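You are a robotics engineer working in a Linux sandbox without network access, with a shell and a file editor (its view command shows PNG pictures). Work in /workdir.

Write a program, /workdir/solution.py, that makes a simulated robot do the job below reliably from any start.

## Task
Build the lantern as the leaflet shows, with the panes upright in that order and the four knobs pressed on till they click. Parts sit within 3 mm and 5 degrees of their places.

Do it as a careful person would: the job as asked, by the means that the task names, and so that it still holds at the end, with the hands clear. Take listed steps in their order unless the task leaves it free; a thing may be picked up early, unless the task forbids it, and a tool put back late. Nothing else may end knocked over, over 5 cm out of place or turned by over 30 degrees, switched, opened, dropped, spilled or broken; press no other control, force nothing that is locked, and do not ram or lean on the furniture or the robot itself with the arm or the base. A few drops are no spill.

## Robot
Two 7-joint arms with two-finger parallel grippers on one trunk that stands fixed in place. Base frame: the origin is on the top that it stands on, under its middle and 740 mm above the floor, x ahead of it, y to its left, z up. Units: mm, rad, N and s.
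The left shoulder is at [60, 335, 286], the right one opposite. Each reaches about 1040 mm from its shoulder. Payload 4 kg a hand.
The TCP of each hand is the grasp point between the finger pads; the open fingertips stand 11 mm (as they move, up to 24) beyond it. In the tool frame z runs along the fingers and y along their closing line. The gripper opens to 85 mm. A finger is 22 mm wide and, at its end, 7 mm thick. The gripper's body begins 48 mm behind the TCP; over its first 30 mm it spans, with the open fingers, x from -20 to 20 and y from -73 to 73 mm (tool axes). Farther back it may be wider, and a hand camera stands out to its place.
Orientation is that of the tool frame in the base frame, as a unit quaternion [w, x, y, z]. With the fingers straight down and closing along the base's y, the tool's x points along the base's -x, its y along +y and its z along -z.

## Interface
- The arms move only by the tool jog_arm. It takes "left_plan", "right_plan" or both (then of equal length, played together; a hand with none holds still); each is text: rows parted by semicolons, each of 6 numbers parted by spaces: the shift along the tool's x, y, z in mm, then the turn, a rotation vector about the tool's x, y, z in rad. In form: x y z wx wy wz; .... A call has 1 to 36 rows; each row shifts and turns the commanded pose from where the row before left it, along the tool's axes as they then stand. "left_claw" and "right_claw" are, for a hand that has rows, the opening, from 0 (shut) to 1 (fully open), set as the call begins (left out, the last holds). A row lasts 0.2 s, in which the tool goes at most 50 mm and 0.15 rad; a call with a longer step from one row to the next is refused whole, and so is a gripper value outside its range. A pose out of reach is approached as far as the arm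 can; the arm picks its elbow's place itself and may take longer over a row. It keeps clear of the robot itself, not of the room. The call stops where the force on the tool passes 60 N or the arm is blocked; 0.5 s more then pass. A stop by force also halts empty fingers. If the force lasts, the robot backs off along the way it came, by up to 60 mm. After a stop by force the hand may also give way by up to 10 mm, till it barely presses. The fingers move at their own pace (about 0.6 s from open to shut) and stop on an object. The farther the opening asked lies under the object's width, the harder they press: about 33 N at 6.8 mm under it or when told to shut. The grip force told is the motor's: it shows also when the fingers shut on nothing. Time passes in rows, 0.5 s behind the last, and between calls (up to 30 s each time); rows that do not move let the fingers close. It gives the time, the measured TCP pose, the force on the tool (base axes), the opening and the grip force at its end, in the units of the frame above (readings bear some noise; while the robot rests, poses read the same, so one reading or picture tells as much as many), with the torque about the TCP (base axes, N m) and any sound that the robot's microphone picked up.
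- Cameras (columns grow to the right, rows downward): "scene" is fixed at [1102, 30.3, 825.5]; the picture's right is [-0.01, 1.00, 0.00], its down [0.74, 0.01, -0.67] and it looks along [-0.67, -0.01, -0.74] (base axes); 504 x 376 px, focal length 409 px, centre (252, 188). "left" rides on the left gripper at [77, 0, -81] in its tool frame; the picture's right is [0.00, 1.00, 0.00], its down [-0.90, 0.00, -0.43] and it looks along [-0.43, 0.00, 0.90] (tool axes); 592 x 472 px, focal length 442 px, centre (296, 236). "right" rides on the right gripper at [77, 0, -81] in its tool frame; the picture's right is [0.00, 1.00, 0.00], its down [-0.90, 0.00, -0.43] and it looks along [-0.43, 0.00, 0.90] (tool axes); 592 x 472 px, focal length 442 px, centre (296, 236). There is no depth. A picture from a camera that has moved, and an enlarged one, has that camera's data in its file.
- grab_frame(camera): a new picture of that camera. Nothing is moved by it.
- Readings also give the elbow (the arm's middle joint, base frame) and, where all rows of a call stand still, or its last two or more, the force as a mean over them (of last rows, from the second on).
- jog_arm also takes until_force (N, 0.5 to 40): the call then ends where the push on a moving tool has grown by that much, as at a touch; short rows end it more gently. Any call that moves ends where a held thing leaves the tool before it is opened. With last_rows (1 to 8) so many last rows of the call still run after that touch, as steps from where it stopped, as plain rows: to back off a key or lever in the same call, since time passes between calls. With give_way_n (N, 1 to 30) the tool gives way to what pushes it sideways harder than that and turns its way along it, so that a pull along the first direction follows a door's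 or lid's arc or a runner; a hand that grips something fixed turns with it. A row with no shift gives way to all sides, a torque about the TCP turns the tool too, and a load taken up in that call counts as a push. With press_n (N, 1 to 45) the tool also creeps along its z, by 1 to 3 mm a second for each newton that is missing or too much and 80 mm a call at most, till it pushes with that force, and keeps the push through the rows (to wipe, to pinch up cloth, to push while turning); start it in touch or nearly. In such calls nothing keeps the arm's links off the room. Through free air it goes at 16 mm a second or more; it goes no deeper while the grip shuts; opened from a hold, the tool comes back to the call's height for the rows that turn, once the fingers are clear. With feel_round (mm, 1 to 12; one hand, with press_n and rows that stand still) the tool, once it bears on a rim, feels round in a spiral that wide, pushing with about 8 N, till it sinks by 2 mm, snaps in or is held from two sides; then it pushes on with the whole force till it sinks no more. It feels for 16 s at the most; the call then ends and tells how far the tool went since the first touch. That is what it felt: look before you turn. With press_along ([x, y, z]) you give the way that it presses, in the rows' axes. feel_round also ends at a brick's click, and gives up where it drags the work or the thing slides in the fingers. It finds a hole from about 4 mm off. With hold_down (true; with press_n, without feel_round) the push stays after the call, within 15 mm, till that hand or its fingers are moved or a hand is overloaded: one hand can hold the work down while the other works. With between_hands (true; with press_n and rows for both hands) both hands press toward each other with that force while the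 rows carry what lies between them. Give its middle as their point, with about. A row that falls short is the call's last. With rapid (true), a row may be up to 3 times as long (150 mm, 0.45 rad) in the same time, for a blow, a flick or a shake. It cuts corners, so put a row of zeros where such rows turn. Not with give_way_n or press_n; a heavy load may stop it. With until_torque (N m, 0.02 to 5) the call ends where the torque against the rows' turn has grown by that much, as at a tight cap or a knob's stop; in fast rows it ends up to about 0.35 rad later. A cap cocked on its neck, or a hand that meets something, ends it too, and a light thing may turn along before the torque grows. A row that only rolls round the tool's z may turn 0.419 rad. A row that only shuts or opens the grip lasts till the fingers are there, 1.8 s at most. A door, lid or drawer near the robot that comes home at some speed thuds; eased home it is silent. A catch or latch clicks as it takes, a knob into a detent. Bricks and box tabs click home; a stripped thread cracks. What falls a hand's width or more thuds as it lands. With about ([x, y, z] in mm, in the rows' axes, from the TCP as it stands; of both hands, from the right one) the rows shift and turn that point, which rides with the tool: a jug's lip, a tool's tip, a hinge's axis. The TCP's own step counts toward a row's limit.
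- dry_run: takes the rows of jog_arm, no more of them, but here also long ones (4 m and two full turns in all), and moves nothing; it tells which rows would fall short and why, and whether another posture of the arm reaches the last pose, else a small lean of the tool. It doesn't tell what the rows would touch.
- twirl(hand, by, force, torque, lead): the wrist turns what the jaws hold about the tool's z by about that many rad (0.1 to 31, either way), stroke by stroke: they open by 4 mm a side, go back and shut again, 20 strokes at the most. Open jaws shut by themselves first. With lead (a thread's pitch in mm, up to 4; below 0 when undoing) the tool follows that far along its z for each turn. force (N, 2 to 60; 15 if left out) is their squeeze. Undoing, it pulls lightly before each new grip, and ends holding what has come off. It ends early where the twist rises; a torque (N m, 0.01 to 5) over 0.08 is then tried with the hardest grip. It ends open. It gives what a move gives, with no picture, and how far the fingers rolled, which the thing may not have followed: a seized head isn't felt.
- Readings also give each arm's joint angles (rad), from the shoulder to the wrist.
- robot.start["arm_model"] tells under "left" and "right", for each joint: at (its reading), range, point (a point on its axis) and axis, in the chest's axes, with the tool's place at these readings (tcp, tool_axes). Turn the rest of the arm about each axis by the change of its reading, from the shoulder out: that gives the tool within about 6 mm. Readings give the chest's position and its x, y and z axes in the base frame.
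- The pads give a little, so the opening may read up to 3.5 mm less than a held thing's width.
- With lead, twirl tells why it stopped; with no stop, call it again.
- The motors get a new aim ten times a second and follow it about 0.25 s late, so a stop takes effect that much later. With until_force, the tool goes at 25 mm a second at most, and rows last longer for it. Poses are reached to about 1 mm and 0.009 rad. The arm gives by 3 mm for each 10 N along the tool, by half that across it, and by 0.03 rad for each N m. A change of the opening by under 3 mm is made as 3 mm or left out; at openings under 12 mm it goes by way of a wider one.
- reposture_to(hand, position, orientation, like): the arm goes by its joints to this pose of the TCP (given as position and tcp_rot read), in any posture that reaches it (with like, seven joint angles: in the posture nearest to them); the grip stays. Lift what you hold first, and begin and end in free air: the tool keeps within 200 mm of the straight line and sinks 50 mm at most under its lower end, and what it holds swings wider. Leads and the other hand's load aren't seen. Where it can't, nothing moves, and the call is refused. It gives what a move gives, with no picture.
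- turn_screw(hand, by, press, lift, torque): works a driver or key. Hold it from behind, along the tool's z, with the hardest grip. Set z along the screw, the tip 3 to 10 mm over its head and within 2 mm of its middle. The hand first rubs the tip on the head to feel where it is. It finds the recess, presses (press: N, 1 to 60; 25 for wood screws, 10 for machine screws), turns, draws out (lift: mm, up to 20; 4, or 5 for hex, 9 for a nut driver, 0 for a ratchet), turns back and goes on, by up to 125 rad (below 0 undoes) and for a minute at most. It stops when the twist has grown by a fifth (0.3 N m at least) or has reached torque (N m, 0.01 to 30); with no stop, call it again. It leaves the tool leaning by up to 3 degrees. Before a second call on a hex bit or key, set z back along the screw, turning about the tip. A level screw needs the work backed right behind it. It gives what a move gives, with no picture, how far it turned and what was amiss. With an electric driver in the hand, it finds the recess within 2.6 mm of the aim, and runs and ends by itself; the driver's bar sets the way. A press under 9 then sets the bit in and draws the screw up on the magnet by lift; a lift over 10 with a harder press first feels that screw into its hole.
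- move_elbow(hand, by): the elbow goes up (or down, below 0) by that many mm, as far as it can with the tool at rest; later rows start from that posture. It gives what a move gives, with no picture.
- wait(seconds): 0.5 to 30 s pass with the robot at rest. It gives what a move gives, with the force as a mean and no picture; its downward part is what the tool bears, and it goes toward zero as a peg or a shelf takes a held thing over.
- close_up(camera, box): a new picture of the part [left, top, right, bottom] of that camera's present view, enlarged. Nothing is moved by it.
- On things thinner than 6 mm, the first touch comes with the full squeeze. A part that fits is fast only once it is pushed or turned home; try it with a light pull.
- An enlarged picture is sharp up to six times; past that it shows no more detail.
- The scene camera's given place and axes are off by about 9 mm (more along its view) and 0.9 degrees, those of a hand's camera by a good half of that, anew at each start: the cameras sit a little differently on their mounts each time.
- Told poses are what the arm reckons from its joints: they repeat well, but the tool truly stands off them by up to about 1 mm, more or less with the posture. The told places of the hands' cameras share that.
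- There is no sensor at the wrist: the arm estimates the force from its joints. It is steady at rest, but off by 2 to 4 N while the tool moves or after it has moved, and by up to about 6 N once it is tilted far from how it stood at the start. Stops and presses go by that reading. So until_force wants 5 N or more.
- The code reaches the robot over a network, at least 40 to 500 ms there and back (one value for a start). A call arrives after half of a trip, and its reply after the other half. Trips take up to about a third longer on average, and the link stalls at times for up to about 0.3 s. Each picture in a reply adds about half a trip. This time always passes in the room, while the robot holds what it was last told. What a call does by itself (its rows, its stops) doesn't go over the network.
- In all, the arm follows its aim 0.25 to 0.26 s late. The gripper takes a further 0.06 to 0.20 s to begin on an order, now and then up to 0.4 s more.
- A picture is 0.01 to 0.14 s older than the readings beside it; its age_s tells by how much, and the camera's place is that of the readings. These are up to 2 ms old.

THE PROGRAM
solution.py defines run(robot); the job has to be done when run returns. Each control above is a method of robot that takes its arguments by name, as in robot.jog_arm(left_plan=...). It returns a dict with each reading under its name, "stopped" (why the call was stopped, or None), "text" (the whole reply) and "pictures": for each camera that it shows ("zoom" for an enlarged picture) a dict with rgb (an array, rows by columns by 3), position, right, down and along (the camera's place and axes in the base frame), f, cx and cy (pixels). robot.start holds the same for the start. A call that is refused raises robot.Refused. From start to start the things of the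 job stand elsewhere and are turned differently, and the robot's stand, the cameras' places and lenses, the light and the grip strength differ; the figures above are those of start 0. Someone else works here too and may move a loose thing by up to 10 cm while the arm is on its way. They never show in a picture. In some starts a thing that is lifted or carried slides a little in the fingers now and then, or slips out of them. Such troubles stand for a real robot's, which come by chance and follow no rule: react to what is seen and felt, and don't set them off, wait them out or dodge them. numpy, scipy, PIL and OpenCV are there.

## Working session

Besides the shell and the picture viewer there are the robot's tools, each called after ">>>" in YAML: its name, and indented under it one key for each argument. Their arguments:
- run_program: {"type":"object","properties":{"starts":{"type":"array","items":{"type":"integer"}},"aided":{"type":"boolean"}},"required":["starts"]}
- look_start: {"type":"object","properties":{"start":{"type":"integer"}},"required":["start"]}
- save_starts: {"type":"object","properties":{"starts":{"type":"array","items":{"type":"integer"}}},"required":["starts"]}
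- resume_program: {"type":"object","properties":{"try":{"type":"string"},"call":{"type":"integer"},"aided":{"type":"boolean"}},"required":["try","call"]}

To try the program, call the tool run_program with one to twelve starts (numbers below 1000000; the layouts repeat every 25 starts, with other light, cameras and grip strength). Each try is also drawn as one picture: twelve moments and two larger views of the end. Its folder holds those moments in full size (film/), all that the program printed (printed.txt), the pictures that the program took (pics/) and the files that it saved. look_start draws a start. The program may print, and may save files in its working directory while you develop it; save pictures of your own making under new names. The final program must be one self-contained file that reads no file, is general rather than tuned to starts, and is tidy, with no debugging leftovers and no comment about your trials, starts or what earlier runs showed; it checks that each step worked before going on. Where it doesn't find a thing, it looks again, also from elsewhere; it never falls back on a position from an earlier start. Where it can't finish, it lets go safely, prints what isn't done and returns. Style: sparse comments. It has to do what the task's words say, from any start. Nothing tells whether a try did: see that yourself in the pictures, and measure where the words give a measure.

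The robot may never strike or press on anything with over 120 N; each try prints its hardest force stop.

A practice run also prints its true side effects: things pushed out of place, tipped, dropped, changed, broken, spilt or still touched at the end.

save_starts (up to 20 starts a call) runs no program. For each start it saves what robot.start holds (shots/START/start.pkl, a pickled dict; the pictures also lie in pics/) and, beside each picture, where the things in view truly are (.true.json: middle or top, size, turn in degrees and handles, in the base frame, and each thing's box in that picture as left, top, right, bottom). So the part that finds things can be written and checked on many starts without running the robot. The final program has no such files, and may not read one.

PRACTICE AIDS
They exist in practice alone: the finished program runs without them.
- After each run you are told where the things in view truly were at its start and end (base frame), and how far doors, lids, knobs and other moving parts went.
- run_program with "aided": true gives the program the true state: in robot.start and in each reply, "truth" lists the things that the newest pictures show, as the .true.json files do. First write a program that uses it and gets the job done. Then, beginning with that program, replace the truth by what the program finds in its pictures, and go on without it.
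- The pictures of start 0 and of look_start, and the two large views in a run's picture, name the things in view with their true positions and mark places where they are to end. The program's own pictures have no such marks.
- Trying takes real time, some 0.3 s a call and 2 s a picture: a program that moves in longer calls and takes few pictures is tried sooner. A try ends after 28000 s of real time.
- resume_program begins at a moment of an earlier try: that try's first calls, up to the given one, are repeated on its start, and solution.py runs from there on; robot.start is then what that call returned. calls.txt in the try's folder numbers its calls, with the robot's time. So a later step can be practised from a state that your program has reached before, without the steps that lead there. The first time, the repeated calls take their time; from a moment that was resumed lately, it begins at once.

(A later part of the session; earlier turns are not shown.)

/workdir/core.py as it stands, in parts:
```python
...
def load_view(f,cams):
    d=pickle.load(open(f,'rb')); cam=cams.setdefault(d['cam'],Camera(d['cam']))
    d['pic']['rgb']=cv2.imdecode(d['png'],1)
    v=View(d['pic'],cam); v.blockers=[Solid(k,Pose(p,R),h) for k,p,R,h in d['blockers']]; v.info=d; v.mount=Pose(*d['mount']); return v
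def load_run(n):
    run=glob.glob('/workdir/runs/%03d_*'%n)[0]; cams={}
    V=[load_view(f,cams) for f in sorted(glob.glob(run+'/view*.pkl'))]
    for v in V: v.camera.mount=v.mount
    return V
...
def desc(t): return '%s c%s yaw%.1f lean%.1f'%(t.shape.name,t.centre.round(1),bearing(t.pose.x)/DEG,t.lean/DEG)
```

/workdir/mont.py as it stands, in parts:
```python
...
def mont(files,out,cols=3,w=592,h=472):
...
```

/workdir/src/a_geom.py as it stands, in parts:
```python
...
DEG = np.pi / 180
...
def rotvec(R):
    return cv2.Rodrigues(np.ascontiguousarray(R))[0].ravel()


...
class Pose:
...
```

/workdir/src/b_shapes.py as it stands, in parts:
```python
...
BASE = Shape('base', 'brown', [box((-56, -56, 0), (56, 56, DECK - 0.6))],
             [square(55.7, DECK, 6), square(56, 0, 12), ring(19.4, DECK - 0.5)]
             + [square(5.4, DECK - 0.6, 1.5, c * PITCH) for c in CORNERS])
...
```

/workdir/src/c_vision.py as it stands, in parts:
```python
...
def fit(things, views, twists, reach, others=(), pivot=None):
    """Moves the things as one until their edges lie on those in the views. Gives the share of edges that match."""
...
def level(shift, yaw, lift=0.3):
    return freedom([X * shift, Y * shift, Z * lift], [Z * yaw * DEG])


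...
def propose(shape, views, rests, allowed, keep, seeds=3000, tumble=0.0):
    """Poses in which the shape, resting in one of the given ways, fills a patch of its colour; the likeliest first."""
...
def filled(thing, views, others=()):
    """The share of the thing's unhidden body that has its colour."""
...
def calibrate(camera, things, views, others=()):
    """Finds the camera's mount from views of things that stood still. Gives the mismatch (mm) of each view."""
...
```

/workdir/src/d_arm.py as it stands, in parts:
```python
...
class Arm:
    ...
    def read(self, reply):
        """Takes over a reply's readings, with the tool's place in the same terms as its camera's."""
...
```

```bash
cd /workdir && cat src/d_arm.py && cat core.py dev_log.py dev_data.py build.py
```

```text
# ---------------------------------------------------------------- the arms

HAND_DOWN = np.diag([1.0, -1.0, -1.0])
LENS = Pose((77, 0, -81.25), turn((-0.349, -0.349, 1.5426)))
FULL_OPEN = 85.0


def fingertip(width):
    """How far the fingertips stand beyond the TCP at this opening."""
    return min(24.0, np.sqrt(57 ** 2 - (width / 2 - 5) ** 2) - 32)


def linkage(width):
    """The joints of one finger as (y, z): inner and outer pivot, elbow, outer and inner end."""
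    link = np.array([width / 2 - 5, np.sqrt(57 ** 2 - (width / 2 - 5) ** 2)])
    inner, outer = np.array([12.7, -77]), np.array([30.6, -83.5])
    return inner, outer, outer + 31.8 * heading(bearing(link) - 56 * DEG)[:2], outer + link + (0, 0.1), inner + link


def finger_points(width):
    tip = fingertip(width)
    pads = [(x, y, tip - z) for x in np.linspace(-11, 11, 7) for y in (0, 3.5, 7) for z in (0, 4, 9, 16, 24, 34)]
    backs = [(x, 14, tip - z) for x in (-7, 0, 7) for z in (10, 17, 25, 34)]
    side = np.array(pads + backs) + (0, width / 2, 0)
    return np.vstack([side, side * (1, -1, 1)])


def hand_balls(width):
    """The hand behind its fingertips, as rows of a centre and a radius."""
    inner, outer, elbow, knuckle, root = linkage(width)
    heel = np.array([width / 2 + 8, fingertip(width) - 40])
    links = ((inner, root, 12), (outer, elbow, 6), (elbow, knuckle, 6), (knuckle, heel, 6))
    side = [(s * x, *p, 8) for a, b, x in links for p in np.linspace(a, b, 6) for s in (-1, 1)]
    side += [(0, 16, -80, 22), (0, 6, -110, 38), (-46, 8, -108, 18), (-46, 8, -128, 18), (54, 32, -155, 17), (54, 11, -155, 17)]
    middle = [(82, 0, -93, 22), (55, 0, -110, 13)] + [(0, 0, z, 49) for z in range(-150, -320, -32)]
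    return np.vstack([side, np.array(side) * (1, -1, 1, 1), middle])


def finger_solids(width):
    tip, half = fingertip(width), width / 2
    parts = (((-12, half - 0.7, tip - 39), (12, half + 8, tip + 1)), ((-9, half, tip - 45), (9, half + 17, tip)),
             ((-21, half - 1, -80), (21, half + 38, tip - 35)))
    return [box(np.multiply(a, (1, s, 1)), np.multiply(b, (1, s, 1))) for a, b in parts for s in (-1, 1)]


def dots(points, radius=0.0):
    return np.c_[points, np.full(len(points), radius)]


def gaps(points, solids, within=80.0):
    """How far each point is from the table and the solids; exact up to within."""
    out = points[:, 2].copy()
    low, high = points.min(0), points.max(0)
    for solid in solids:
        if norm(solid.pose.p - solid.pose.p.clip(low, high)) < norm(solid.half) + within:
            out = np.minimum(out, solid.distance(points))
    return out


def clearance(balls, poses, solids):
    points = np.vstack([pose @ balls[:, :3] for pose in poses])
    return (gaps(points, solids).reshape(len(poses), -1) - balls[:, 3]).min(1)


class Chain:
    """One arm's kinematics."""

    def __init__(self, model, chest):
        self.zero, self.limits = np.array(model['at']), np.array(model['range']).T
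        self.points = chest @ model['point']
        self.axes = unit(np.array(model['axis']) @ chest.R.T)
        self.tool = chest @ Pose(model['tcp'], np.array(model['tool_axes']).T)
        self.sense = np.sign(self.axes[0, 2])
        self.foot = flat(self.points[0])
        self.shoulder = self.foot + Z * self.points[1, 2]

    def forward(self, q):
        R, p = np.eye(3), np.zeros(3)
        points, axes = np.empty((7, 3)), np.empty((7, 3))
        for k, angle in enumerate(q - self.zero):
            points[k], axes[k] = R @ self.points[k] + p, R @ self.axes[k]
            R = turn(axes[k] * angle) @ R
            p = points[k] - R @ self.points[k]
        return Pose(p, R) @ self.tool, points, axes

    def solve(self, q, goal):
        """The nearest joint angles that reach the goal, or None."""
        low, high = self.limits[0] + 0.03, self.limits[1] - 0.03
        for _ in range(25):
            tool, points, axes = self.forward(q)
            miss = np.r_[(goal.p - tool.p) / 300, rotvec(goal.R @ tool.R.T)]
            if norm(miss) < 0.002:
                return q
            slopes = np.r_[np.cross(axes, tool.p - points).T / 300, axes.T]
            for _ in range(2):
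                step = slopes.T @ np.linalg.solve(slopes @ slopes.T + 1e-4 * np.eye(6), miss)
                slopes = slopes * ~(((q <= low) & (step < 0)) | ((q >= high) & (step > 0)))
            q = np.clip(q + step * min(1, 0.3 / max(abs(step).max(), 1e-9)), low, high)
        return None

    def polar(self, pose):
        """Distance and bearing from the arm's foot, height, the tool's lean (two parts) and its spin."""
        out = pose.p - self.foot
        R = turn(-Z * bearing(out)) @ pose.R
        lean = swing(-Z, R[:, 2])
        return np.r_[norm(out[:2]), bearing(out), out[2], rotvec(lean)[:2], bearing(lean.T @ R[:, 0])]

    def from_polar(self, c):
        R = turn(Z * c[1]) @ turn((c[3], c[4], 0)) @ turn(Z * c[5]) @ HAND_DOWN
        return Pose(self.foot + c[0] * heading(c[1]) + Z * c[2], R)

    def stretch(self, pose):
        return norm(pose.p - 310 * pose.z - self.shoulder)

    def posture(self, pose):
        """Joint angles with the elbow up that reach the pose with some room to spare, or None."""
        wrist = pose.p - 310 * pose.z - self.shoulder
        d, upper, lower = norm(wrist), 421, 314
        if not 250 < d < 725:
            return None
        elbow = np.arccos((d * d - upper ** 2 - lower ** 2) / (2 * upper * lower))
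        shoulder = between(wrist, Z) - np.arcsin(lower * np.sin(elbow) / d)
        spin = wrap(bearing(swing(pose.z, -Z) @ pose.x) - bearing(wrist))
        bend = np.pi - shoulder - elbow - np.arcsin(pose.z @ heading(bearing(wrist)))
        seed = np.array([self.sense * bearing(wrist), shoulder, 0, elbow, 0, bend, self.sense * spin])
        q = self.solve(seed.clip(*self.limits), pose)
        return q if q is not None and abs(q - seed).max() < 1.3 else None

    def balls(self, q):
        points = self.forward(q)[1]
        return dots(np.vstack([np.linspace(points[2], points[3], 5), np.linspace(points[3], points[5], 7)]), 52)


class Arm:
    def __init__(self, robot, name):
        start = robot.start
        self.robot, self.name, self.camera = robot, name, Camera(name)
        self.chain = Chain(start['arm_model'][name], Pose(start['chest position'], np.array(start['chest axes']).T))
        self.lens = View(start['pictures'][name], self.camera)
        self.offsets = [(self.lens.told @ LENS.inv()).p - start[name + '_position']]
        self.load = self.grip = None  # the thing held, and its pose in the tool's frame
        self.calibrated = self.parked = False
        self.read(start)
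        self.aim = self.tool

    def read(self, reply):
        """Takes over a reply's readings, with the tool's place in the same terms as its camera's."""
        w, x, y, z = reply[self.name + '_tcp_rot']
        self.reply = reply
        self.told = np.array(reply[self.name + '_position'])
        self.place(Pose(self.told + np.median(self.offsets[-9:], axis=0), Rotation.from_quat([x, y, z, w]).as_matrix()))
        self.width = reply[self.name + '_width']
        self.force = np.array(reply.get(self.name + '_mean force', reply[self.name + '_wrist_force']))
        self.joints = np.array(reply[self.name + '_joint angles'])

    def place(self, tool):
        self.tool = tool
        if self.load:
            self.load.pose = tool @ self.grip

    def plan_text(self, poses):
        steps = [a.inv() @ b for a, b in zip([self.aim] + poses, poses)]
        return '; '.join(' '.join(f'{v:.6f}' for v in np.r_[s.p, Rotation.from_matrix(s.R).as_rotvec()]) for s in steps)

    def jog(self, poses, width=None, **options):
        """Sends the tool through the poses, one a row. Gives why it was stopped, or None."""
        if width is not None:
            options[self.name + '_claw'] = float(np.clip(width / FULL_OPEN, 0, 1))
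        for k in range(0, len(poses), 36):
            part = poses[k:k + 36]
            self.read(self.robot.jog_arm(**{self.name + '_plan': self.plan_text(part)}, **options))
            stopped = self.reply['stopped']
            self.aim = self.tool if stopped or 'press_n' in options else part[-1]
            if stopped:
                return stopped
        return None

    def way(self, goal, step, start=None):
        start = start or self.aim
        count = int(max(norm(goal.p - start.p) / step, norm(rotvec(goal.R @ start.R.T)) / min(0.14, step / 100))) + 1
        return [start.toward(goal, (k + 1) / count) for k in range(count)]

    def glide(self, goal, step=15.0, rest=1, **options):
        return self.jog(self.way(goal, step) + [goal] * rest, **options)

    def set_width(self, width):
        self.jog([self.aim] * 2, width)

    def allows(self, poses):
        poses = [poses[k] for k in np.unique(np.linspace(len(poses) - 1, 0, min(len(poses), 36)).astype(int))]
        try:
            return 'fall short' not in self.robot.dry_run(**{self.name + '_plan': self.plan_text(poses)})['text']
        except self.robot.Refused:
            return False

    def bulk(self, width=None):
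        width = self.width if width is None else width
        parts = [hand_balls(width), dots(finger_points(width)[::5], 3)]
        if self.load:
            parts.append(dots(self.grip @ np.vstack([self.load.shape.corners, self.load.shape.inside[:60]]), 1))
        return np.vstack(parts)

    def routes(self, goal):
        """Ways to the goal that swing round the arm's foot, low ones first."""
        a, b = self.chain.polar(self.aim), self.chain.polar(goal)
        wound = self.chain.sense * self.joints[6]
        a[5] = wound + wrap(a[5] - wound)
        spins = sorted((s for s in b[5] + np.array([0, -2, 2]) * np.pi if abs(s) < 3.9), key=lambda s: abs(s - a[5]) + 2 * abs(s))
        for height in (None, 0, 30, 60, 100, 150, 210, 280):
            for spin, steep in itertools.product(spins, (0,) if height is None else (0, 0.2)):
                end = np.r_[b[:5], spin]
                stops = [a, end]
                if height is not None:
                    stops[1:1] = [a + steep * (end - a), end - steep * (end - a)]
                    stops[1][2] = stops[2][2] = max(a[2], b[2]) + height
                path = []
                for c, d in zip(stops, stops[1:]):
                    change = d - c
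                    length = norm(change[:3] * (1, max(c[0], d[0]), 1))
                    angle = np.hypot(change[1] + change[5], norm(change[3:5]))
                    for s in np.linspace(c, d, int(max(length / 32, angle / 0.13)) + 2)[1:]:
                        path += self.way(self.chain.from_polar(s), 45, path[-1] if path else None)
                yield path

    def follows(self, path, solids):
        q = self.joints
        for pose in path:
            q = self.chain.solve(q, pose)
            if q is None or clearance(self.chain.balls(q), [Pose()], solids)[0] < 10:
                return False
        return True

    def travel(self, goal, solids, width=None, margin=18.0):
        """Goes to the goal by a way that keeps clear of the solids."""
        self.parked = False
        bulk = self.bulk() if width is None else np.vstack([self.bulk(), self.bulk(width)])
        ends = clearance(bulk, [self.aim, goal], solids)
        refusals = 0
        for path in self.routes(goal):
            dense = [a.toward(b, s) for a, b in zip([self.aim] + path, path) for s in (0.5, 1)]
            away = np.array([[norm(pose.p - end.p) for end in (self.aim, goal)] for pose in dense])
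            needed = np.minimum(margin, (ends - 1.5 + 0.12 * np.maximum(away - 30, 0)).min(1))
            if refusals < 4 and (clearance(bulk, dense, solids) > needed).all() and self.follows(path, solids):
                if self.allows(path):
                    eased = [dense[0]] + path[:-1] + [dense[-2], goal, goal]
                    stopped = self.jog(eased, width)
                    if stopped or norm(self.tool.p - goal.p) > 4 or norm(rotvec(goal.R.T @ self.tool.R)) > 0.04:
                        self.aim = self.tool
                        raise Trouble(f'the {self.name} arm did not arrive ({stopped})')
                    return True
                refusals += 1
        return False

    def reposture(self, goal):
        x, y, z, w = Rotation.from_matrix(goal.R).as_quat()
        self.read(self.robot.reposture_to(hand=self.name, position=goal.p.tolist(), orientation=[w, x, y, z],
                                          like=self.chain.posture(goal).tolist()))
        self.aim = self.tool

    def sight(self, tool):
        """The view that the camera would have with the tool there; it holds no fresh picture."""
        self.lens.told = tool @ LENS
        return self.lens

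    def look(self, points=None, border=12.0):
        """A picture, enlarged to the points and a border (mm) round them if any are given."""
        zoom = 1.0
        if points is not None:
            sight = self.sight(self.tool)
            pixels = sight.project(points)
            pad = border * sight.f / norm(points.mean(0) - sight.pose.p)
            low, high = (pixels.min(0) - pad).clip(0, sight.size), (pixels.max(0) + pad).clip(0, sight.size)
            zoom = min(5.0, *(sight.size / np.maximum(high - low, 1)))
        if zoom > 1.15:
            half = sight.size / zoom / 2
            middle = np.clip((low + high) / 2, half, sight.size - half)
            reply = self.robot.close_up(camera=self.name, box=[int(v) for v in np.r_[middle - half, middle + half]])
            view = View(reply['pictures']['zoom'], self.camera)
        else:
            view = View(self.robot.grab_frame(camera=self.name)['pictures'][self.name], self.camera)
        self.place(view.told @ LENS.inv())
        self.offsets.append(self.tool.p - self.told)
        view.blockers = [s.at(self.tool).grown(0 if self.calibrated else 6) for s in finger_solids(self.width)]
        return view
import glob,pickle,sys
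for _f in sorted(glob.glob('/workdir/src/*.py')): exec(compile(open(_f).read(),_f,'exec'))
np.set_printoptions(suppress=True,linewidth=200,precision=2)
from mont import mont
def load_view(f,cams):
    d=pickle.load(open(f,'rb')); cam=cams.setdefault(d['cam'],Camera(d['cam']))
    d['pic']['rgb']=cv2.imdecode(d['png'],1)
    v=View(d['pic'],cam); v.blockers=[Solid(k,Pose(p,R),h) for k,p,R,h in d['blockers']]; v.info=d; v.mount=Pose(*d['mount']); return v
def load_run(n):
    run=glob.glob('/workdir/runs/%03d_*'%n)[0]; cams={}
    V=[load_view(f,cams) for f in sorted(glob.glob(run+'/view*.pkl'))]
    for v in V: v.camera.mount=v.mount
    return V
def draw(v,things,others=(),k=1,im=None,col=(0,0,255)):
    if im is None: im=cv2.resize(v.rgb[:,:,::-1],None,fx=k,fy=k,interpolation=cv2.INTER_CUBIC)
    if things:
        for u in v.project(visible(things,v,others)[:,:3]): cv2.circle(im,tuple(np.round(((u+.5)*k-.5)*16).astype(int)),12,col,-1,cv2.LINE_AA,4)
    return im
def desc(t): return '%s c%s yaw%.1f lean%.1f'%(t.shape.name,t.centre.round(1),bearing(t.pose.x)/DEG,t.lean/DEG)
import pickle, time
np.set_printoptions(suppress=True, linewidth=200, precision=2)
_views = []
_LOG = open('log.txt', 'w')
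_state = {'truth': None, 'calls': 0, 't': 0}
def note(*a):
    print('[c%d t%.0f v%d]' % (_state['calls'], _state['t'], len(_views) - 1), *a, file=_LOG, flush=True)
def _keep(view, extra=None):
    P = view.told
    pic = dict(position=P.p, right=P.x, down=P.y, along=P.z, f=view.f, cx=view.middle[0] + .5, cy=view.middle[1] + .5)
    pickle.dump(dict(pic=pic, png=cv2.imencode('.png', view.rgb)[1], cam=view.camera.name, mount=(view.camera.mount.p, view.camera.mount.R), truth=_state['truth'], extra=extra,
                     blockers=[(s.kind, s.pose.p, s.pose.R, s.half) for s in view.blockers]), open('view%03d.pkl' % len(_views), 'wb'))
    view.number = len(_views)
    _views.append(0)
_look = Arm.look
def look(self, *a, **k):
    v = _look(self, *a, **k); _keep(v, dict(width=self.width, grip=self.load and (self.grip.p, self.grip.R))); return v
Arm.look = look
class Spy:
    def __init__(s, robot): s.r = robot; s.start = robot.start; s.Refused = robot.Refused
    def __getattr__(s, n):
        def call(**k):
            _state['calls'] += 1
            r = getattr(s.r, n)(**k)
            _state['t'] = r.get('t', _state['t'])
            if r.get('truth'): _state['truth'] = r['truth']
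            odd = [l for l in r['text'].split('\n') if not l.startswith(('t:', 'left_', 'right_', 'chest', 'left joints', 'right joints', 'taken', 'every row')) and 'of its own' not in l]
            if odd or r['stopped']: note('   ', n, r['stopped'], [o[:230] for o in odd if str(r['stopped']) not in o])
            return r
        return call
def run(robot):
    robot = Spy(robot)
    L, R = Arm(robot, 'left'), Arm(robot, 'right')
    for a in (L, R):
        c = a.chain.polar(a.tool); c[0] = min(c[0], 520); c[2] = 400
        a.glide(a.aim.shifted(Z * 30), 30, 0); a.glide(a.chain.from_polar(c), 40, 0)
    L.reposture(L.chain.from_polar([330, .5, 420, 0, 0, 0])); note(L.joints)
    R.reposture(R.chain.from_polar([450, -.1, 400, 0, 0, 0])); note(R.joints)
    sc = Camera('scene')
    _keep(View(robot.grab_frame(camera='scene')['pictures']['scene'], sc))
    T = {t['name']: t for t in _state['truth']}
    roof = [box((150, -450, 0), (1000, 500, 270))]
    for r, az, lean in [(560, 0, 0), (560, 30, 0), (560, 60, 0), (700, 45, 35), (700, 25, 35), (700, 5, 35)]:
        g = R.chain.from_polar([r, az * DEG, 340, 0, -lean * DEG, 0])
        note(R.travel(g, roof), R.joints, R.chain.posture(g)); R.look()
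        T.update({t['name']: t for t in _state['truth']})
    b = np.array(T['lantern base']['centre']); az = bearing(b - R.chain.foot)
    roof = [box((150, -450, 0), (1000, 500, 100))]
    for spin, z in [(0, 260), (-130, 160), (-45, 160), (45, 160), (130, 160)]:
        g = Pose(flat(b) + Z * z, turn(Z * (az + spin * DEG)) @ HAND_DOWN)
        note(R.travel(g, roof), R.joints, R.chain.posture(g)); R.look()
import sys,glob
src=''.join(open(f).read() for f in sorted(glob.glob('src/*.py')))
for f in sys.argv[1:]: src+='\n\n'+open(f).read()
open('solution.py','w').write(src)
```

```bash
cd /workdir && ls runs runs/012_start9 && cat runs/012_start9/log.txt && cat mont.py tr.py && python3 - <<'E'
import pickle
d=pickle.load(open('runs/012_start9/view000.pkl','rb'))
for t in d['truth']: print(t)
E
```

```text
runs:
003_start0
004_start0
007_start2
008_start0
009_start0
010_start0
011_start0
012_start13
012_start17
012_start22
012_start24
012_start6
012_start9

runs/012_start9:
calls.txt
film
film.png
log.txt
pics
printed.txt
solution.py
view000.pkl
view001.pkl
view002.pkl
view003.pkl
view004.pkl
view005.pkl
view006.pkl
view007.pkl
view008.pkl
view009.pkl
view010.pkl
view011.pkl
[c5 t12 v-1] [-0.38  0.04  0.13  1.46 -0.01  1.65  0.02]
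[c6 t20 v-1] [-0.08  0.33  0.03  1.16 -0.01  1.66  0.01]
[c9 t23 v0] True [-0.    0.62  0.    0.89 -0.01  1.63  0.01] [-0.    0.63  0.    0.87 -0.    1.64  0.  ]
[c12 t27 v1] True [ 0.47  0.62 -0.13  0.88  0.08  1.64 -0.05] [ 0.52  0.63  0.    0.87 -0.    1.64  0.  ]
[c15 t30 v2] True [ 0.94  0.64 -0.26  0.87  0.15  1.65 -0.09] [ 1.04  0.63  0.    0.87 -0.    1.64  0.  ]
[c18 t34 v3] True [ 0.68  0.53 -0.19  1.22  0.16  0.78 -0.1 ] [ 0.78  0.53 -0.    1.22 -0.    0.78  0.  ]
[c21 t37 v4] True [ 0.36  0.53 -0.12  1.22  0.08  0.78 -0.04] [ 0.43  0.53 -0.    1.22 -0.    0.78  0.  ]
[c24 t41 v5] True [ 0.07  0.53 -0.03  1.22  0.01  0.79  0.  ] [ 0.08  0.53 -0.    1.22 -0.    0.78  0.  ]
[c27 t45 v6] True [ 0.25  0.36 -0.12  1.57  0.04  1.21 -0.03] [ 0.34  0.36  0.    1.56 -0.    1.21  0.  ]
[c30 t50 v7] True [ 0.58  0.48  0.35  1.76 -0.2   0.93 -2.07] [ 0.34  0.48  0.    1.74 -0.    0.92 -2.27]
[c33 t54 v8] True [ 0.32  0.48 -0.02  1.74  0.01  0.92 -0.78] [ 0.34  0.48  0.    1.74 -0.    0.92 -0.78]
[c36 t59 v9] True [ 0.06  0.52 -0.41  1.73  0.25  0.94  0.56] [ 0.34  0.48  0.    1.74 -0.    0.92  0.79]
[c39 t63 v10] True [-0.19  0.62 -0.82  1.73  0.53  1.02  1.79] [ 0.34  0.48  0.    1.74 -0.    0.92  2.27]
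import sys,cv2,numpy as np
def mont(files,out,cols=3,w=592,h=472):
    ims=[]
    for f in files:
        im=cv2.imread(f) if isinstance(f,str) else f
        k=min(w/im.shape[1],h/im.shape[0]); im=cv2.resize(im,None,fx=k,fy=k,interpolation=cv2.INTER_AREA if k<1 else cv2.INTER_CUBIC)[:h,:w]
        c=np.zeros((h,w,3),np.uint8); c[:im.shape[0],:im.shape[1]]=im
        if isinstance(f,str): cv2.putText(c,f.split('/')[-1][:-4],(3,14),0,.5,(0,0,255),1)
        ims.append(c)
    cols=min(cols,len(ims))
    while len(ims)%cols: ims.append(np.zeros((h,w,3),np.uint8))
    cv2.imwrite(out,np.vstack([np.hstack(ims[i:i+cols]) for i in range(0,len(ims),cols)]))
if __name__=='__main__':
    w=int(sys.argv[3]); mont(sys.argv[4:],sys.argv[1],int(sys.argv[2]),w,int(w*.8))
import json,pickle,numpy as np
def truth(s):
    out=[]
    for c in ('scene','left','right'):
        for t in json.load(open(f'shots/{s}/pics/000_{c}.true.json'))['things']:
            if not any(o['name']==t['name'] and o['centre']==t['centre'] for o in out): out.append(t)
    return out
if __name__=='__main__':
  for s in range(27):
    T=truth(s)
    def f(n): return ' '.join('(%d,%d,%d y%d%s)'%(*t['centre'],t['yaw'],' T%d'%t['tilt'] if t['tilt']>3 else '') for t in T if n in t['name'])
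    P=[t for t in T if 'post' in t['name']]
    print(s,'base',f('base'),'tea',f('tea'),'frame',f('frame'),'leafl',f('leaflet'),'\n   knobs',f('knob'),'\n   posts',P[0]['centre'][:2],P[-1]['centre'][:2],P[0]['yaw'],'sun',f('sun'),'leaf',f('leaf p'),[t['name'] for t in T if not any(k in t['name'] for k in('lantern','pane','tea'))])
{'name': 'lantern base', 'centre': [478.0, -180.0, 10.0], 'size': [112.0, 112.0, 20.0], 'yaw': -20.0, 'tilt': 0, 'foot_top_z': [0.0, 20.0]}
{'name': 'battery tealight', 'centre': [429.0, -263.0, 13.0], 'size': [37.0, 37.0, 35.0], 'yaw': -45.0, 'tilt': 135, 'foot_top_z': [-17.0, 43.0]}
{'name': 'lantern post', 'centre': [172.0, -135.0, 69.0], 'size': [16.0, 16.0, 130.0], 'yaw': 0.0, 'tilt': 0, 'foot_top_z': [4.0, 134.0]}
{'name': 'lantern post', 'centre': [224.0, -135.0, 69.0], 'size': [16.0, 16.0, 130.0], 'yaw': 0.0, 'tilt': 0, 'foot_top_z': [4.0, 134.0]}
{'name': 'lantern post', 'centre': [276.0, -135.0, 69.0], 'size': [16.0, 16.0, 130.0], 'yaw': 0.0, 'tilt': 0, 'foot_top_z': [4.0, 134.0]}
{'name': 'lantern post', 'centre': [328.0, -135.0, 69.0], 'size': [16.0, 16.0, 130.0], 'yaw': 0.0, 'tilt': 0, 'foot_top_z': [4.0, 134.0]}
{'name': 'blossom pane', 'centre': [691.0, -177.0, 59.0], 'size': [75.0, 3.0, 99.0], 'yaw': -16.0, 'tilt': 2, 'foot_top_z': [9.0, 108.0]}
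{'name': 'sun pane', 'centre': [658.0, -288.0, 59.0], 'size': [75.0, 3.0, 99.0], 'yaw': -16.0, 'tilt': 2, 'foot_top_z': [9.0, 108.0]}
{'name': 'leaf pane', 'centre': [707.0, -121.0, 59.0], 'size': [75.0, 3.0, 99.0], 'yaw': -16.0, 'tilt': 2, 'foot_top_z': [9.0, 108.0]}
{'name': 'snowflake pane', 'centre': [675.0, -233.0, 59.0], 'size': [75.0, 3.0, 99.0], 'yaw': -16.0, 'tilt': 2, 'foot_top_z': [9.0, 108.0]}
{'name': 'lantern frame', 'centre': [848.0, -269.0, 14.0], 'size': [112.0, 112.0, 10.0], 'yaw': -95.0, 'tilt': 0, 'foot_top_z': [9.0, 19.0]}
{'name': 'lantern knob', 'centre': [198.0, -263.0, 27.0], 'size': [20.0, 20.0, 22.0], 'yaw': 68.0, 'tilt': 0, 'foot_top_z': [16.0, 38.0]}
{'name': 'lantern knob', 'centre': [214.0, -201.0, 27.0], 'size': [20.0, 20.0, 22.0], 'yaw': 43.0, 'tilt': 0, 'foot_top_z': [16.0, 38.0]}
{'name': 'lantern knob', 'centre': [265.0, -199.0, 27.0], 'size': [20.0, 20.0, 22.0], 'yaw': -103.0, 'tilt': 0, 'foot_top_z': [16.0, 38.0]}
```

```bash
cd /workdir && python3 - <<'E'
import re
s=open('core.py').read()
s=s.replace("def load_run(n):\n    run=glob.glob('/workdir/runs/%03d_*'%n)[0]; cams={}","def load_run(n,start=None,which=None):\n    run=glob.glob('/workdir/runs/%03d_*%s'%(n,'' if start is None else 'start%d'%start))[0]; cams={}")
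s=s.replace("V=[load_view(f,cams) for f in sorted(glob.glob(run+'/view*.pkl'))]","V=[load_view(f,cams) for f in (sorted(glob.glob(run+'/view*.pkl')) if which is None else [run+'/view%03d.pkl'%i for i in which])]")
open('core.py','w').write(s)
E
cat > t.py <<'E'
from core import *
V=load_run(12,24)
mont([v.rgb[:,:,::-1].copy() for v in V],'v/a.png',4,480,383)
E
python3 t.py
```

```text
(no output)
```

View /workdir/v/a.png

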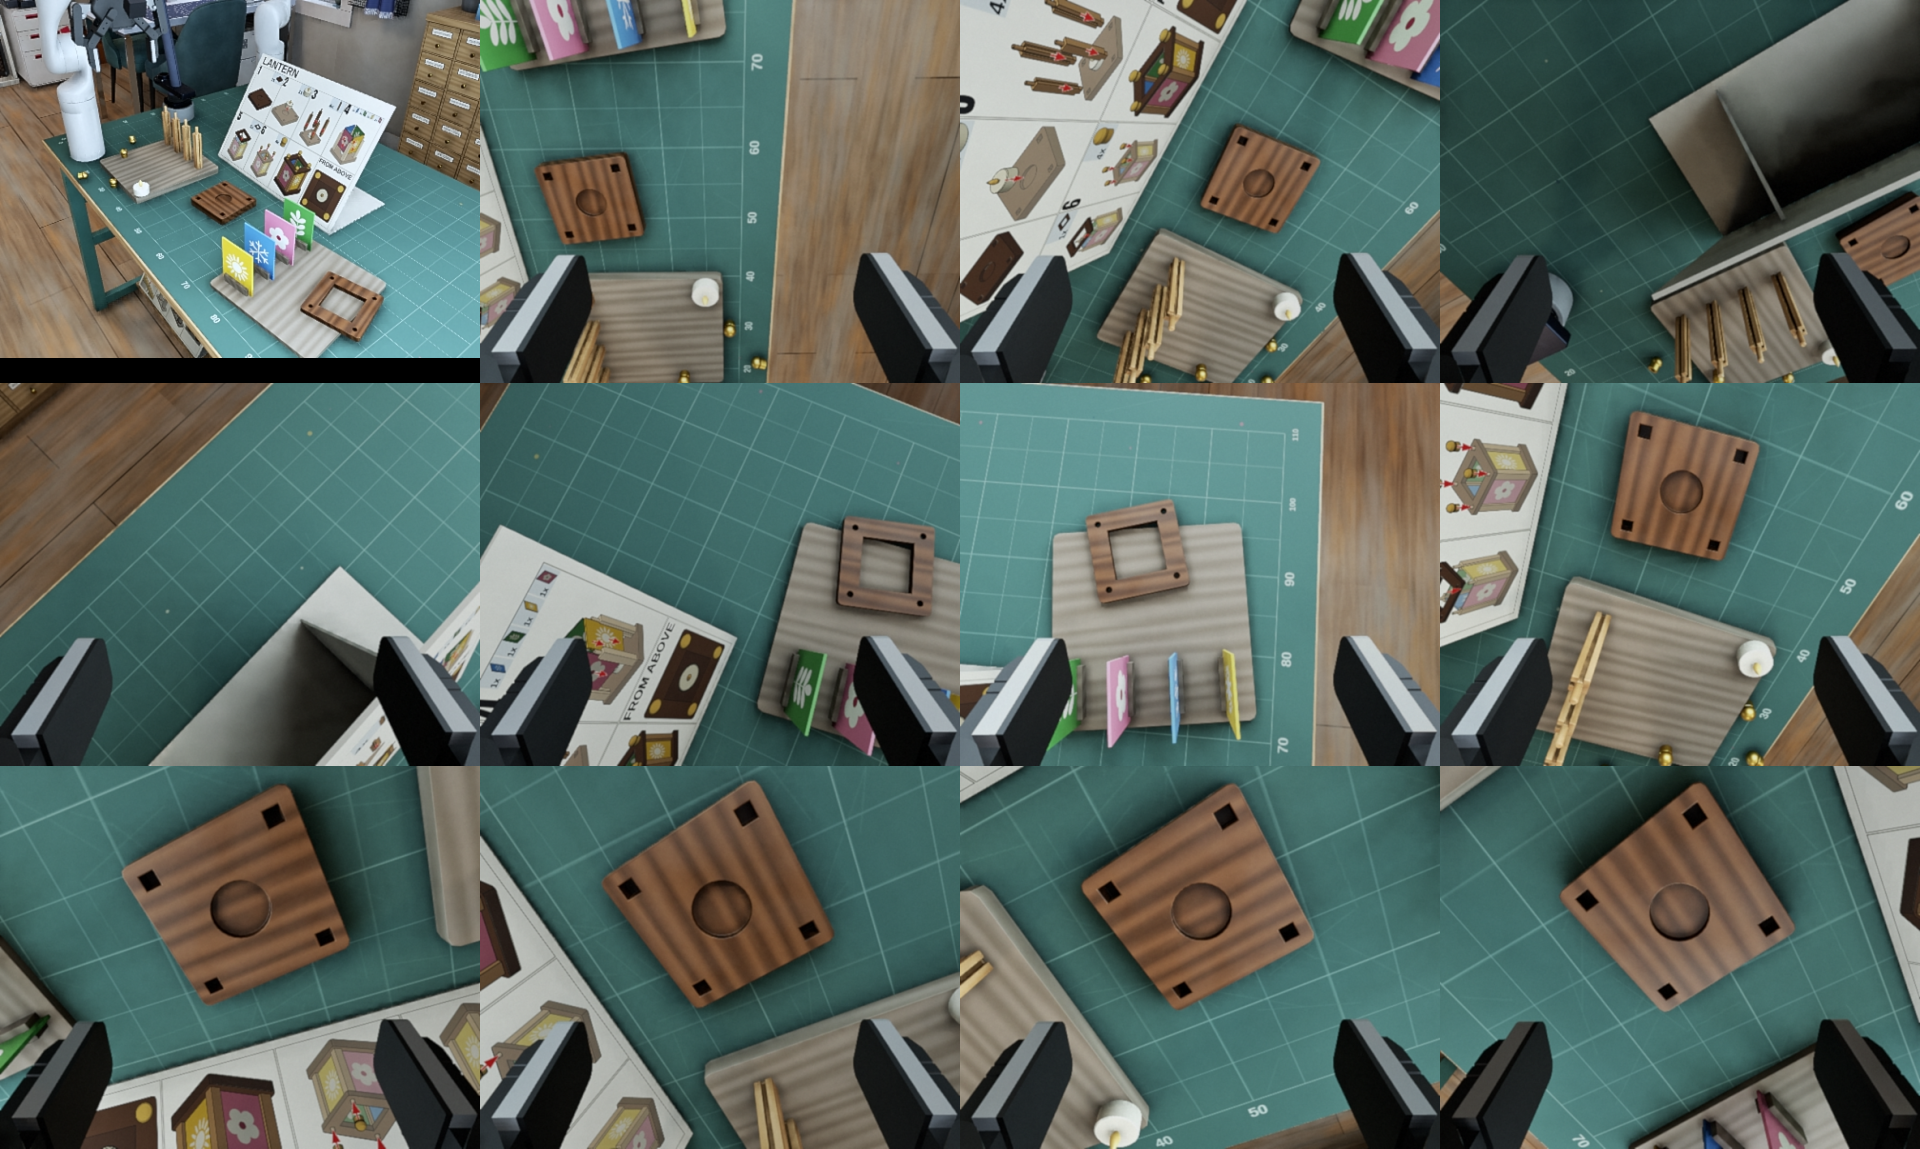

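```bash
cd /workdir && cat >> core.py <<'E'
def truths(V):
    out=[]
    for v in V:
        for t in v.info['truth'] or []:
            if not any(o['name']==t['name'] and o['centre']==t['centre'] for o in out): out.append(t)
    return out
E
cat > t.py <<'E'
from core import *
import time
for s in (9,24,6,22,13,17):
    V=load_run(12,s); T=truths(V)
    print(s,[(t['centre'],t['yaw']) for t in T if 'base' in t['name']])
    t0=time.time()
    ok=lambda p:(p[:,0]>200)&(p[:,0]<800)&(abs(p[:,1])<400)
    C=propose(BASE,V[:7],[Pose()],ok,4,seeds=1500)
    t1=time.time()
    for c in C:
        d=desc(c); sh=fit([c],V[1:7],level(8,5),14); print('  ',d,'->',desc(c),round(sh,2),round(filled(c,V[:7]),2))
    t2=time.time()
    b=C[0]
    r=calibrate(V[1].camera,[b],V[7:12]); m=V[1].camera.mount
    print('  cal',r,desc(b),m.p,rotvec(m.R)/DEG,'times',round(t1-t0,1),round(t2-t1,1),round(time.time()-t2,1))
    r=calibrate(V[1].camera,[b],V[7:12]); m=V[1].camera.mount
    print('  cal',r,desc(b),m.p,rotvec(m.R)/DEG)
E
python3 t.py
```

```text
9 [([478.0, -180.0, 10.0], -20.0)]
   base c[ 482.  -188.8    9.7] yaw158.3 lean0.0 -> base c[ 478.8 -187.9    9.6] yaw161.0 lean0.0 0.44 0.97
   base c[ 484.1 -169.4    9.7] yaw-168.0 lean0.0 -> base c[ 486.9 -185.8    9.7] yaw-164.5 lean0.0 0.19 0.84
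   base c[ 773.  -278.3    9.7] yaw-84.9 lean0.0 -> base c[ 767.5 -276.     9.7] yaw-84.6 lean0.0 0.2 0.28
   base c[620.8  17.4   9.7] yaw110.5 lean0.0 -> base c[621.5  16.1   9.7] yaw107.0 lean0.0 0.19 0.34
  cal [0.06 0.06 0.1  0.06] base c[ 478.9 -180.     9.7] yaw160.7 lean0.0 [-5.82 -1.79  6.81] [-0.36 -0.31 -0.05] times 0.7 0.2 0.2
  cal [0.04 0.21 0.09 0.11 0.22] base c[ 478.9 -179.9    9.7] yaw160.8 lean0.0 [-5.93 -1.56  6.86] [-0.32 -0.28 -0.19]
24 [([485.0, -166.0, 10.0], 7.0)]
   base c[ 488.6 -167.2    9.7] yaw98.3 lean0.0 -> base c[ 490.3 -165.9    9.4] yaw96.9 lean0.0 0.38 0.94
   base c[ 464.6 -165.1    9.7] yaw-89.4 lean0.0 -> base c[ 475.1 -160.9    9.8] yaw-89.6 lean0.0 0.16 0.89
   base c[ 471.6 -162.5    9.7] yaw-20.9 lean0.0 -> base c[ 488.3 -158.8    9.7] yaw-22.5 lean0.0 0.17 0.83
   base c[ 794.5 -196.7    9.7] yaw-78.0 lean0.0 -> base c[ 781.1 -200.2    9.7] yaw-75.7 lean0.0 0.17 0.3
  cal [0.14 0.38 0.16 0.18 0.37] base c[ 485.  -166.7    9.7] yaw97.5 lean0.0 [-0.98  1.62  2.54] [-0.36  0.04  0.05] times 0.5 0.1 0.2
  cal [0.12 0.38 0.16 0.19 0.37] base c[ 485.  -166.7    9.7] yaw97.5 lean0.0 [-0.97  1.55  2.57] [-0.38  0.04  0.05]
6 [([439.0, 56.0, 10.0], 22.0)]
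   base c[439.   54.8   9.7] yaw18.7 lean0.0 -> base c[436.5  59.    9.6] yaw22.4 lean0.0 0.3 0.93
   base c[757.  344.5   9.7] yaw-48.8 lean0.0 -> base c[755.8 340.    9.7] yaw-47.2 lean0.0 0.25 0.61
   base c[792.4 378.    9.7] yaw142.5 lean0.0 -> base c[788.3 376.1   9.7] yaw145.7 lean0.0 0.21 0.37
   base c[297.1 238.4   9.7] yaw151.4 lean0.0 -> base c[298.3 245.7   9.7] yaw150.9 lean0.0 0.21 0.33
  cal [0.06 0.13 0.09 0.08 0.12] base c[439.5  54.7   9.7] yaw22.2 lean0.0 [ -1.26   1.44 -11.74] [-0.18  0.2   0.15] times 0.6 0.1 0.2
  cal [0.06 0.13 0.08 0.08 0.11] base c[439.5  54.7   9.7] yaw22.2 lean0.0 [ -1.28   1.42 -11.73] [-0.18  0.2   0.15]
22 [([534.0, -175.0, 10.0], -12.0)]
   base c[ 538.9 -167.4    9.7] yaw75.5 lean0.0 -> base c[ 540.7 -169.1    9.3] yaw78.5 lean0.0 0.51 0.94
   base c[ 532.3 -163.8    9.7] yaw-100.4 lean0.0 -> base c[ 540.8 -168.6    9.6] yaw-101.6 lean0.0 0.5 0.93
   base c[ 540.8 -149.1    9.7] yaw-125.3 lean0.0 -> base c[ 540.1 -149.6    9.6] yaw-126.5 lean0.0 0.19 0.82
   base c[ 517.1 -157.7    9.7] yaw-108.1 lean0.0 -> base c[ 526.  -166.8    9.6] yaw-107.3 lean0.0 0.2 0.89
  cal [0.08 0.14 0.08 0.1  0.15] base c[ 535.1 -174.3    9.7] yaw78.5 lean0.0 [2.13 2.96 4.99] [-0.4   0.19  0.02] times 0.6 0.1 0.2
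  cal [0.06 0.13 0.05 0.11 0.14] base c[ 535.1 -174.3    9.7] yaw78.5 lean0.0 [2.1  2.92 5.01] [-0.41  0.2   0.01]
13 [([391.0, 61.0, 10.0], 17.0)]
   base c[393.7  59.4   9.7] yaw14.5 lean0.0 -> base c[394.   61.4   9.5] yaw17.1 lean0.0 0.39 0.87
   base c[387.5  65.    9.7] yaw122.5 lean0.0 -> base c[394.1  61.8   9.7] yaw119.9 lean0.0 0.26 0.83
   base c[644.8 297.5   9.7] yaw-71.3 lean0.0 -> base c[636.1 299.    9.7] yaw-68.4 lean0.0 0.18 0.3
   base c[694.7 301.4   9.7] yaw-3.6 lean0.0 -> base c[706.3 298.5   9.7] yaw-4.9 lean0.0 0.18 0.43
  cal [0.16 0.21 0.24 0.23 0.19] base c[391.1  59.6   9.7] yaw17.5 lean0.0 [-1.83  2.29 -5.18] [-0.14 -0.05 -0.2 ] times 0.5 0.1 0.2
  cal [0.16 0.22 0.24 0.23 0.19] base c[391.1  59.6   9.7] yaw17.5 lean0.0 [-1.79  2.26 -5.18] [-0.15 -0.05 -0.2 ]
17 [([522.0, -218.0, 10.0], 9.0)]
   base c[ 522.1 -220.8    9.7] yaw6.9 lean0.0 -> base c[ 523.9 -217.7   10. ] yaw8.7 lean0.0 0.46 0.91
   base c[ 524.8 -215.1    9.7] yaw-166.3 lean0.0 -> base c[ 523.9 -217.7   10. ] yaw-171.3 lean0.0 0.47 0.93
   base c[ 540.  -235.2    9.7] yaw83.5 lean0.0 -> base c[ 534.2 -238.8    9.6] yaw79.9 lean0.0 0.18 0.8
   base c[ 561.5 -211.9    9.7] yaw152.9 lean0.0 -> base c[ 561.2 -213.1    9.7] yaw160.5 lean0.0 0.19 0.66
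  cal [0.06 0.19 0.1  0.08 0.17] base c[ 522.5 -217.7    9.7] yaw8.6 lean0.0 [0.78 0.43 7.78] [0.01 0.09 0.09] times 0.5 0.1 0.2
  cal [0.07 0.19 0.1  0.08 0.17] base c[ 522.5 -217.7    9.7] yaw8.6 lean0.0 [0.77 0.43 7.78] [0.01 0.1  0.1 ]
```

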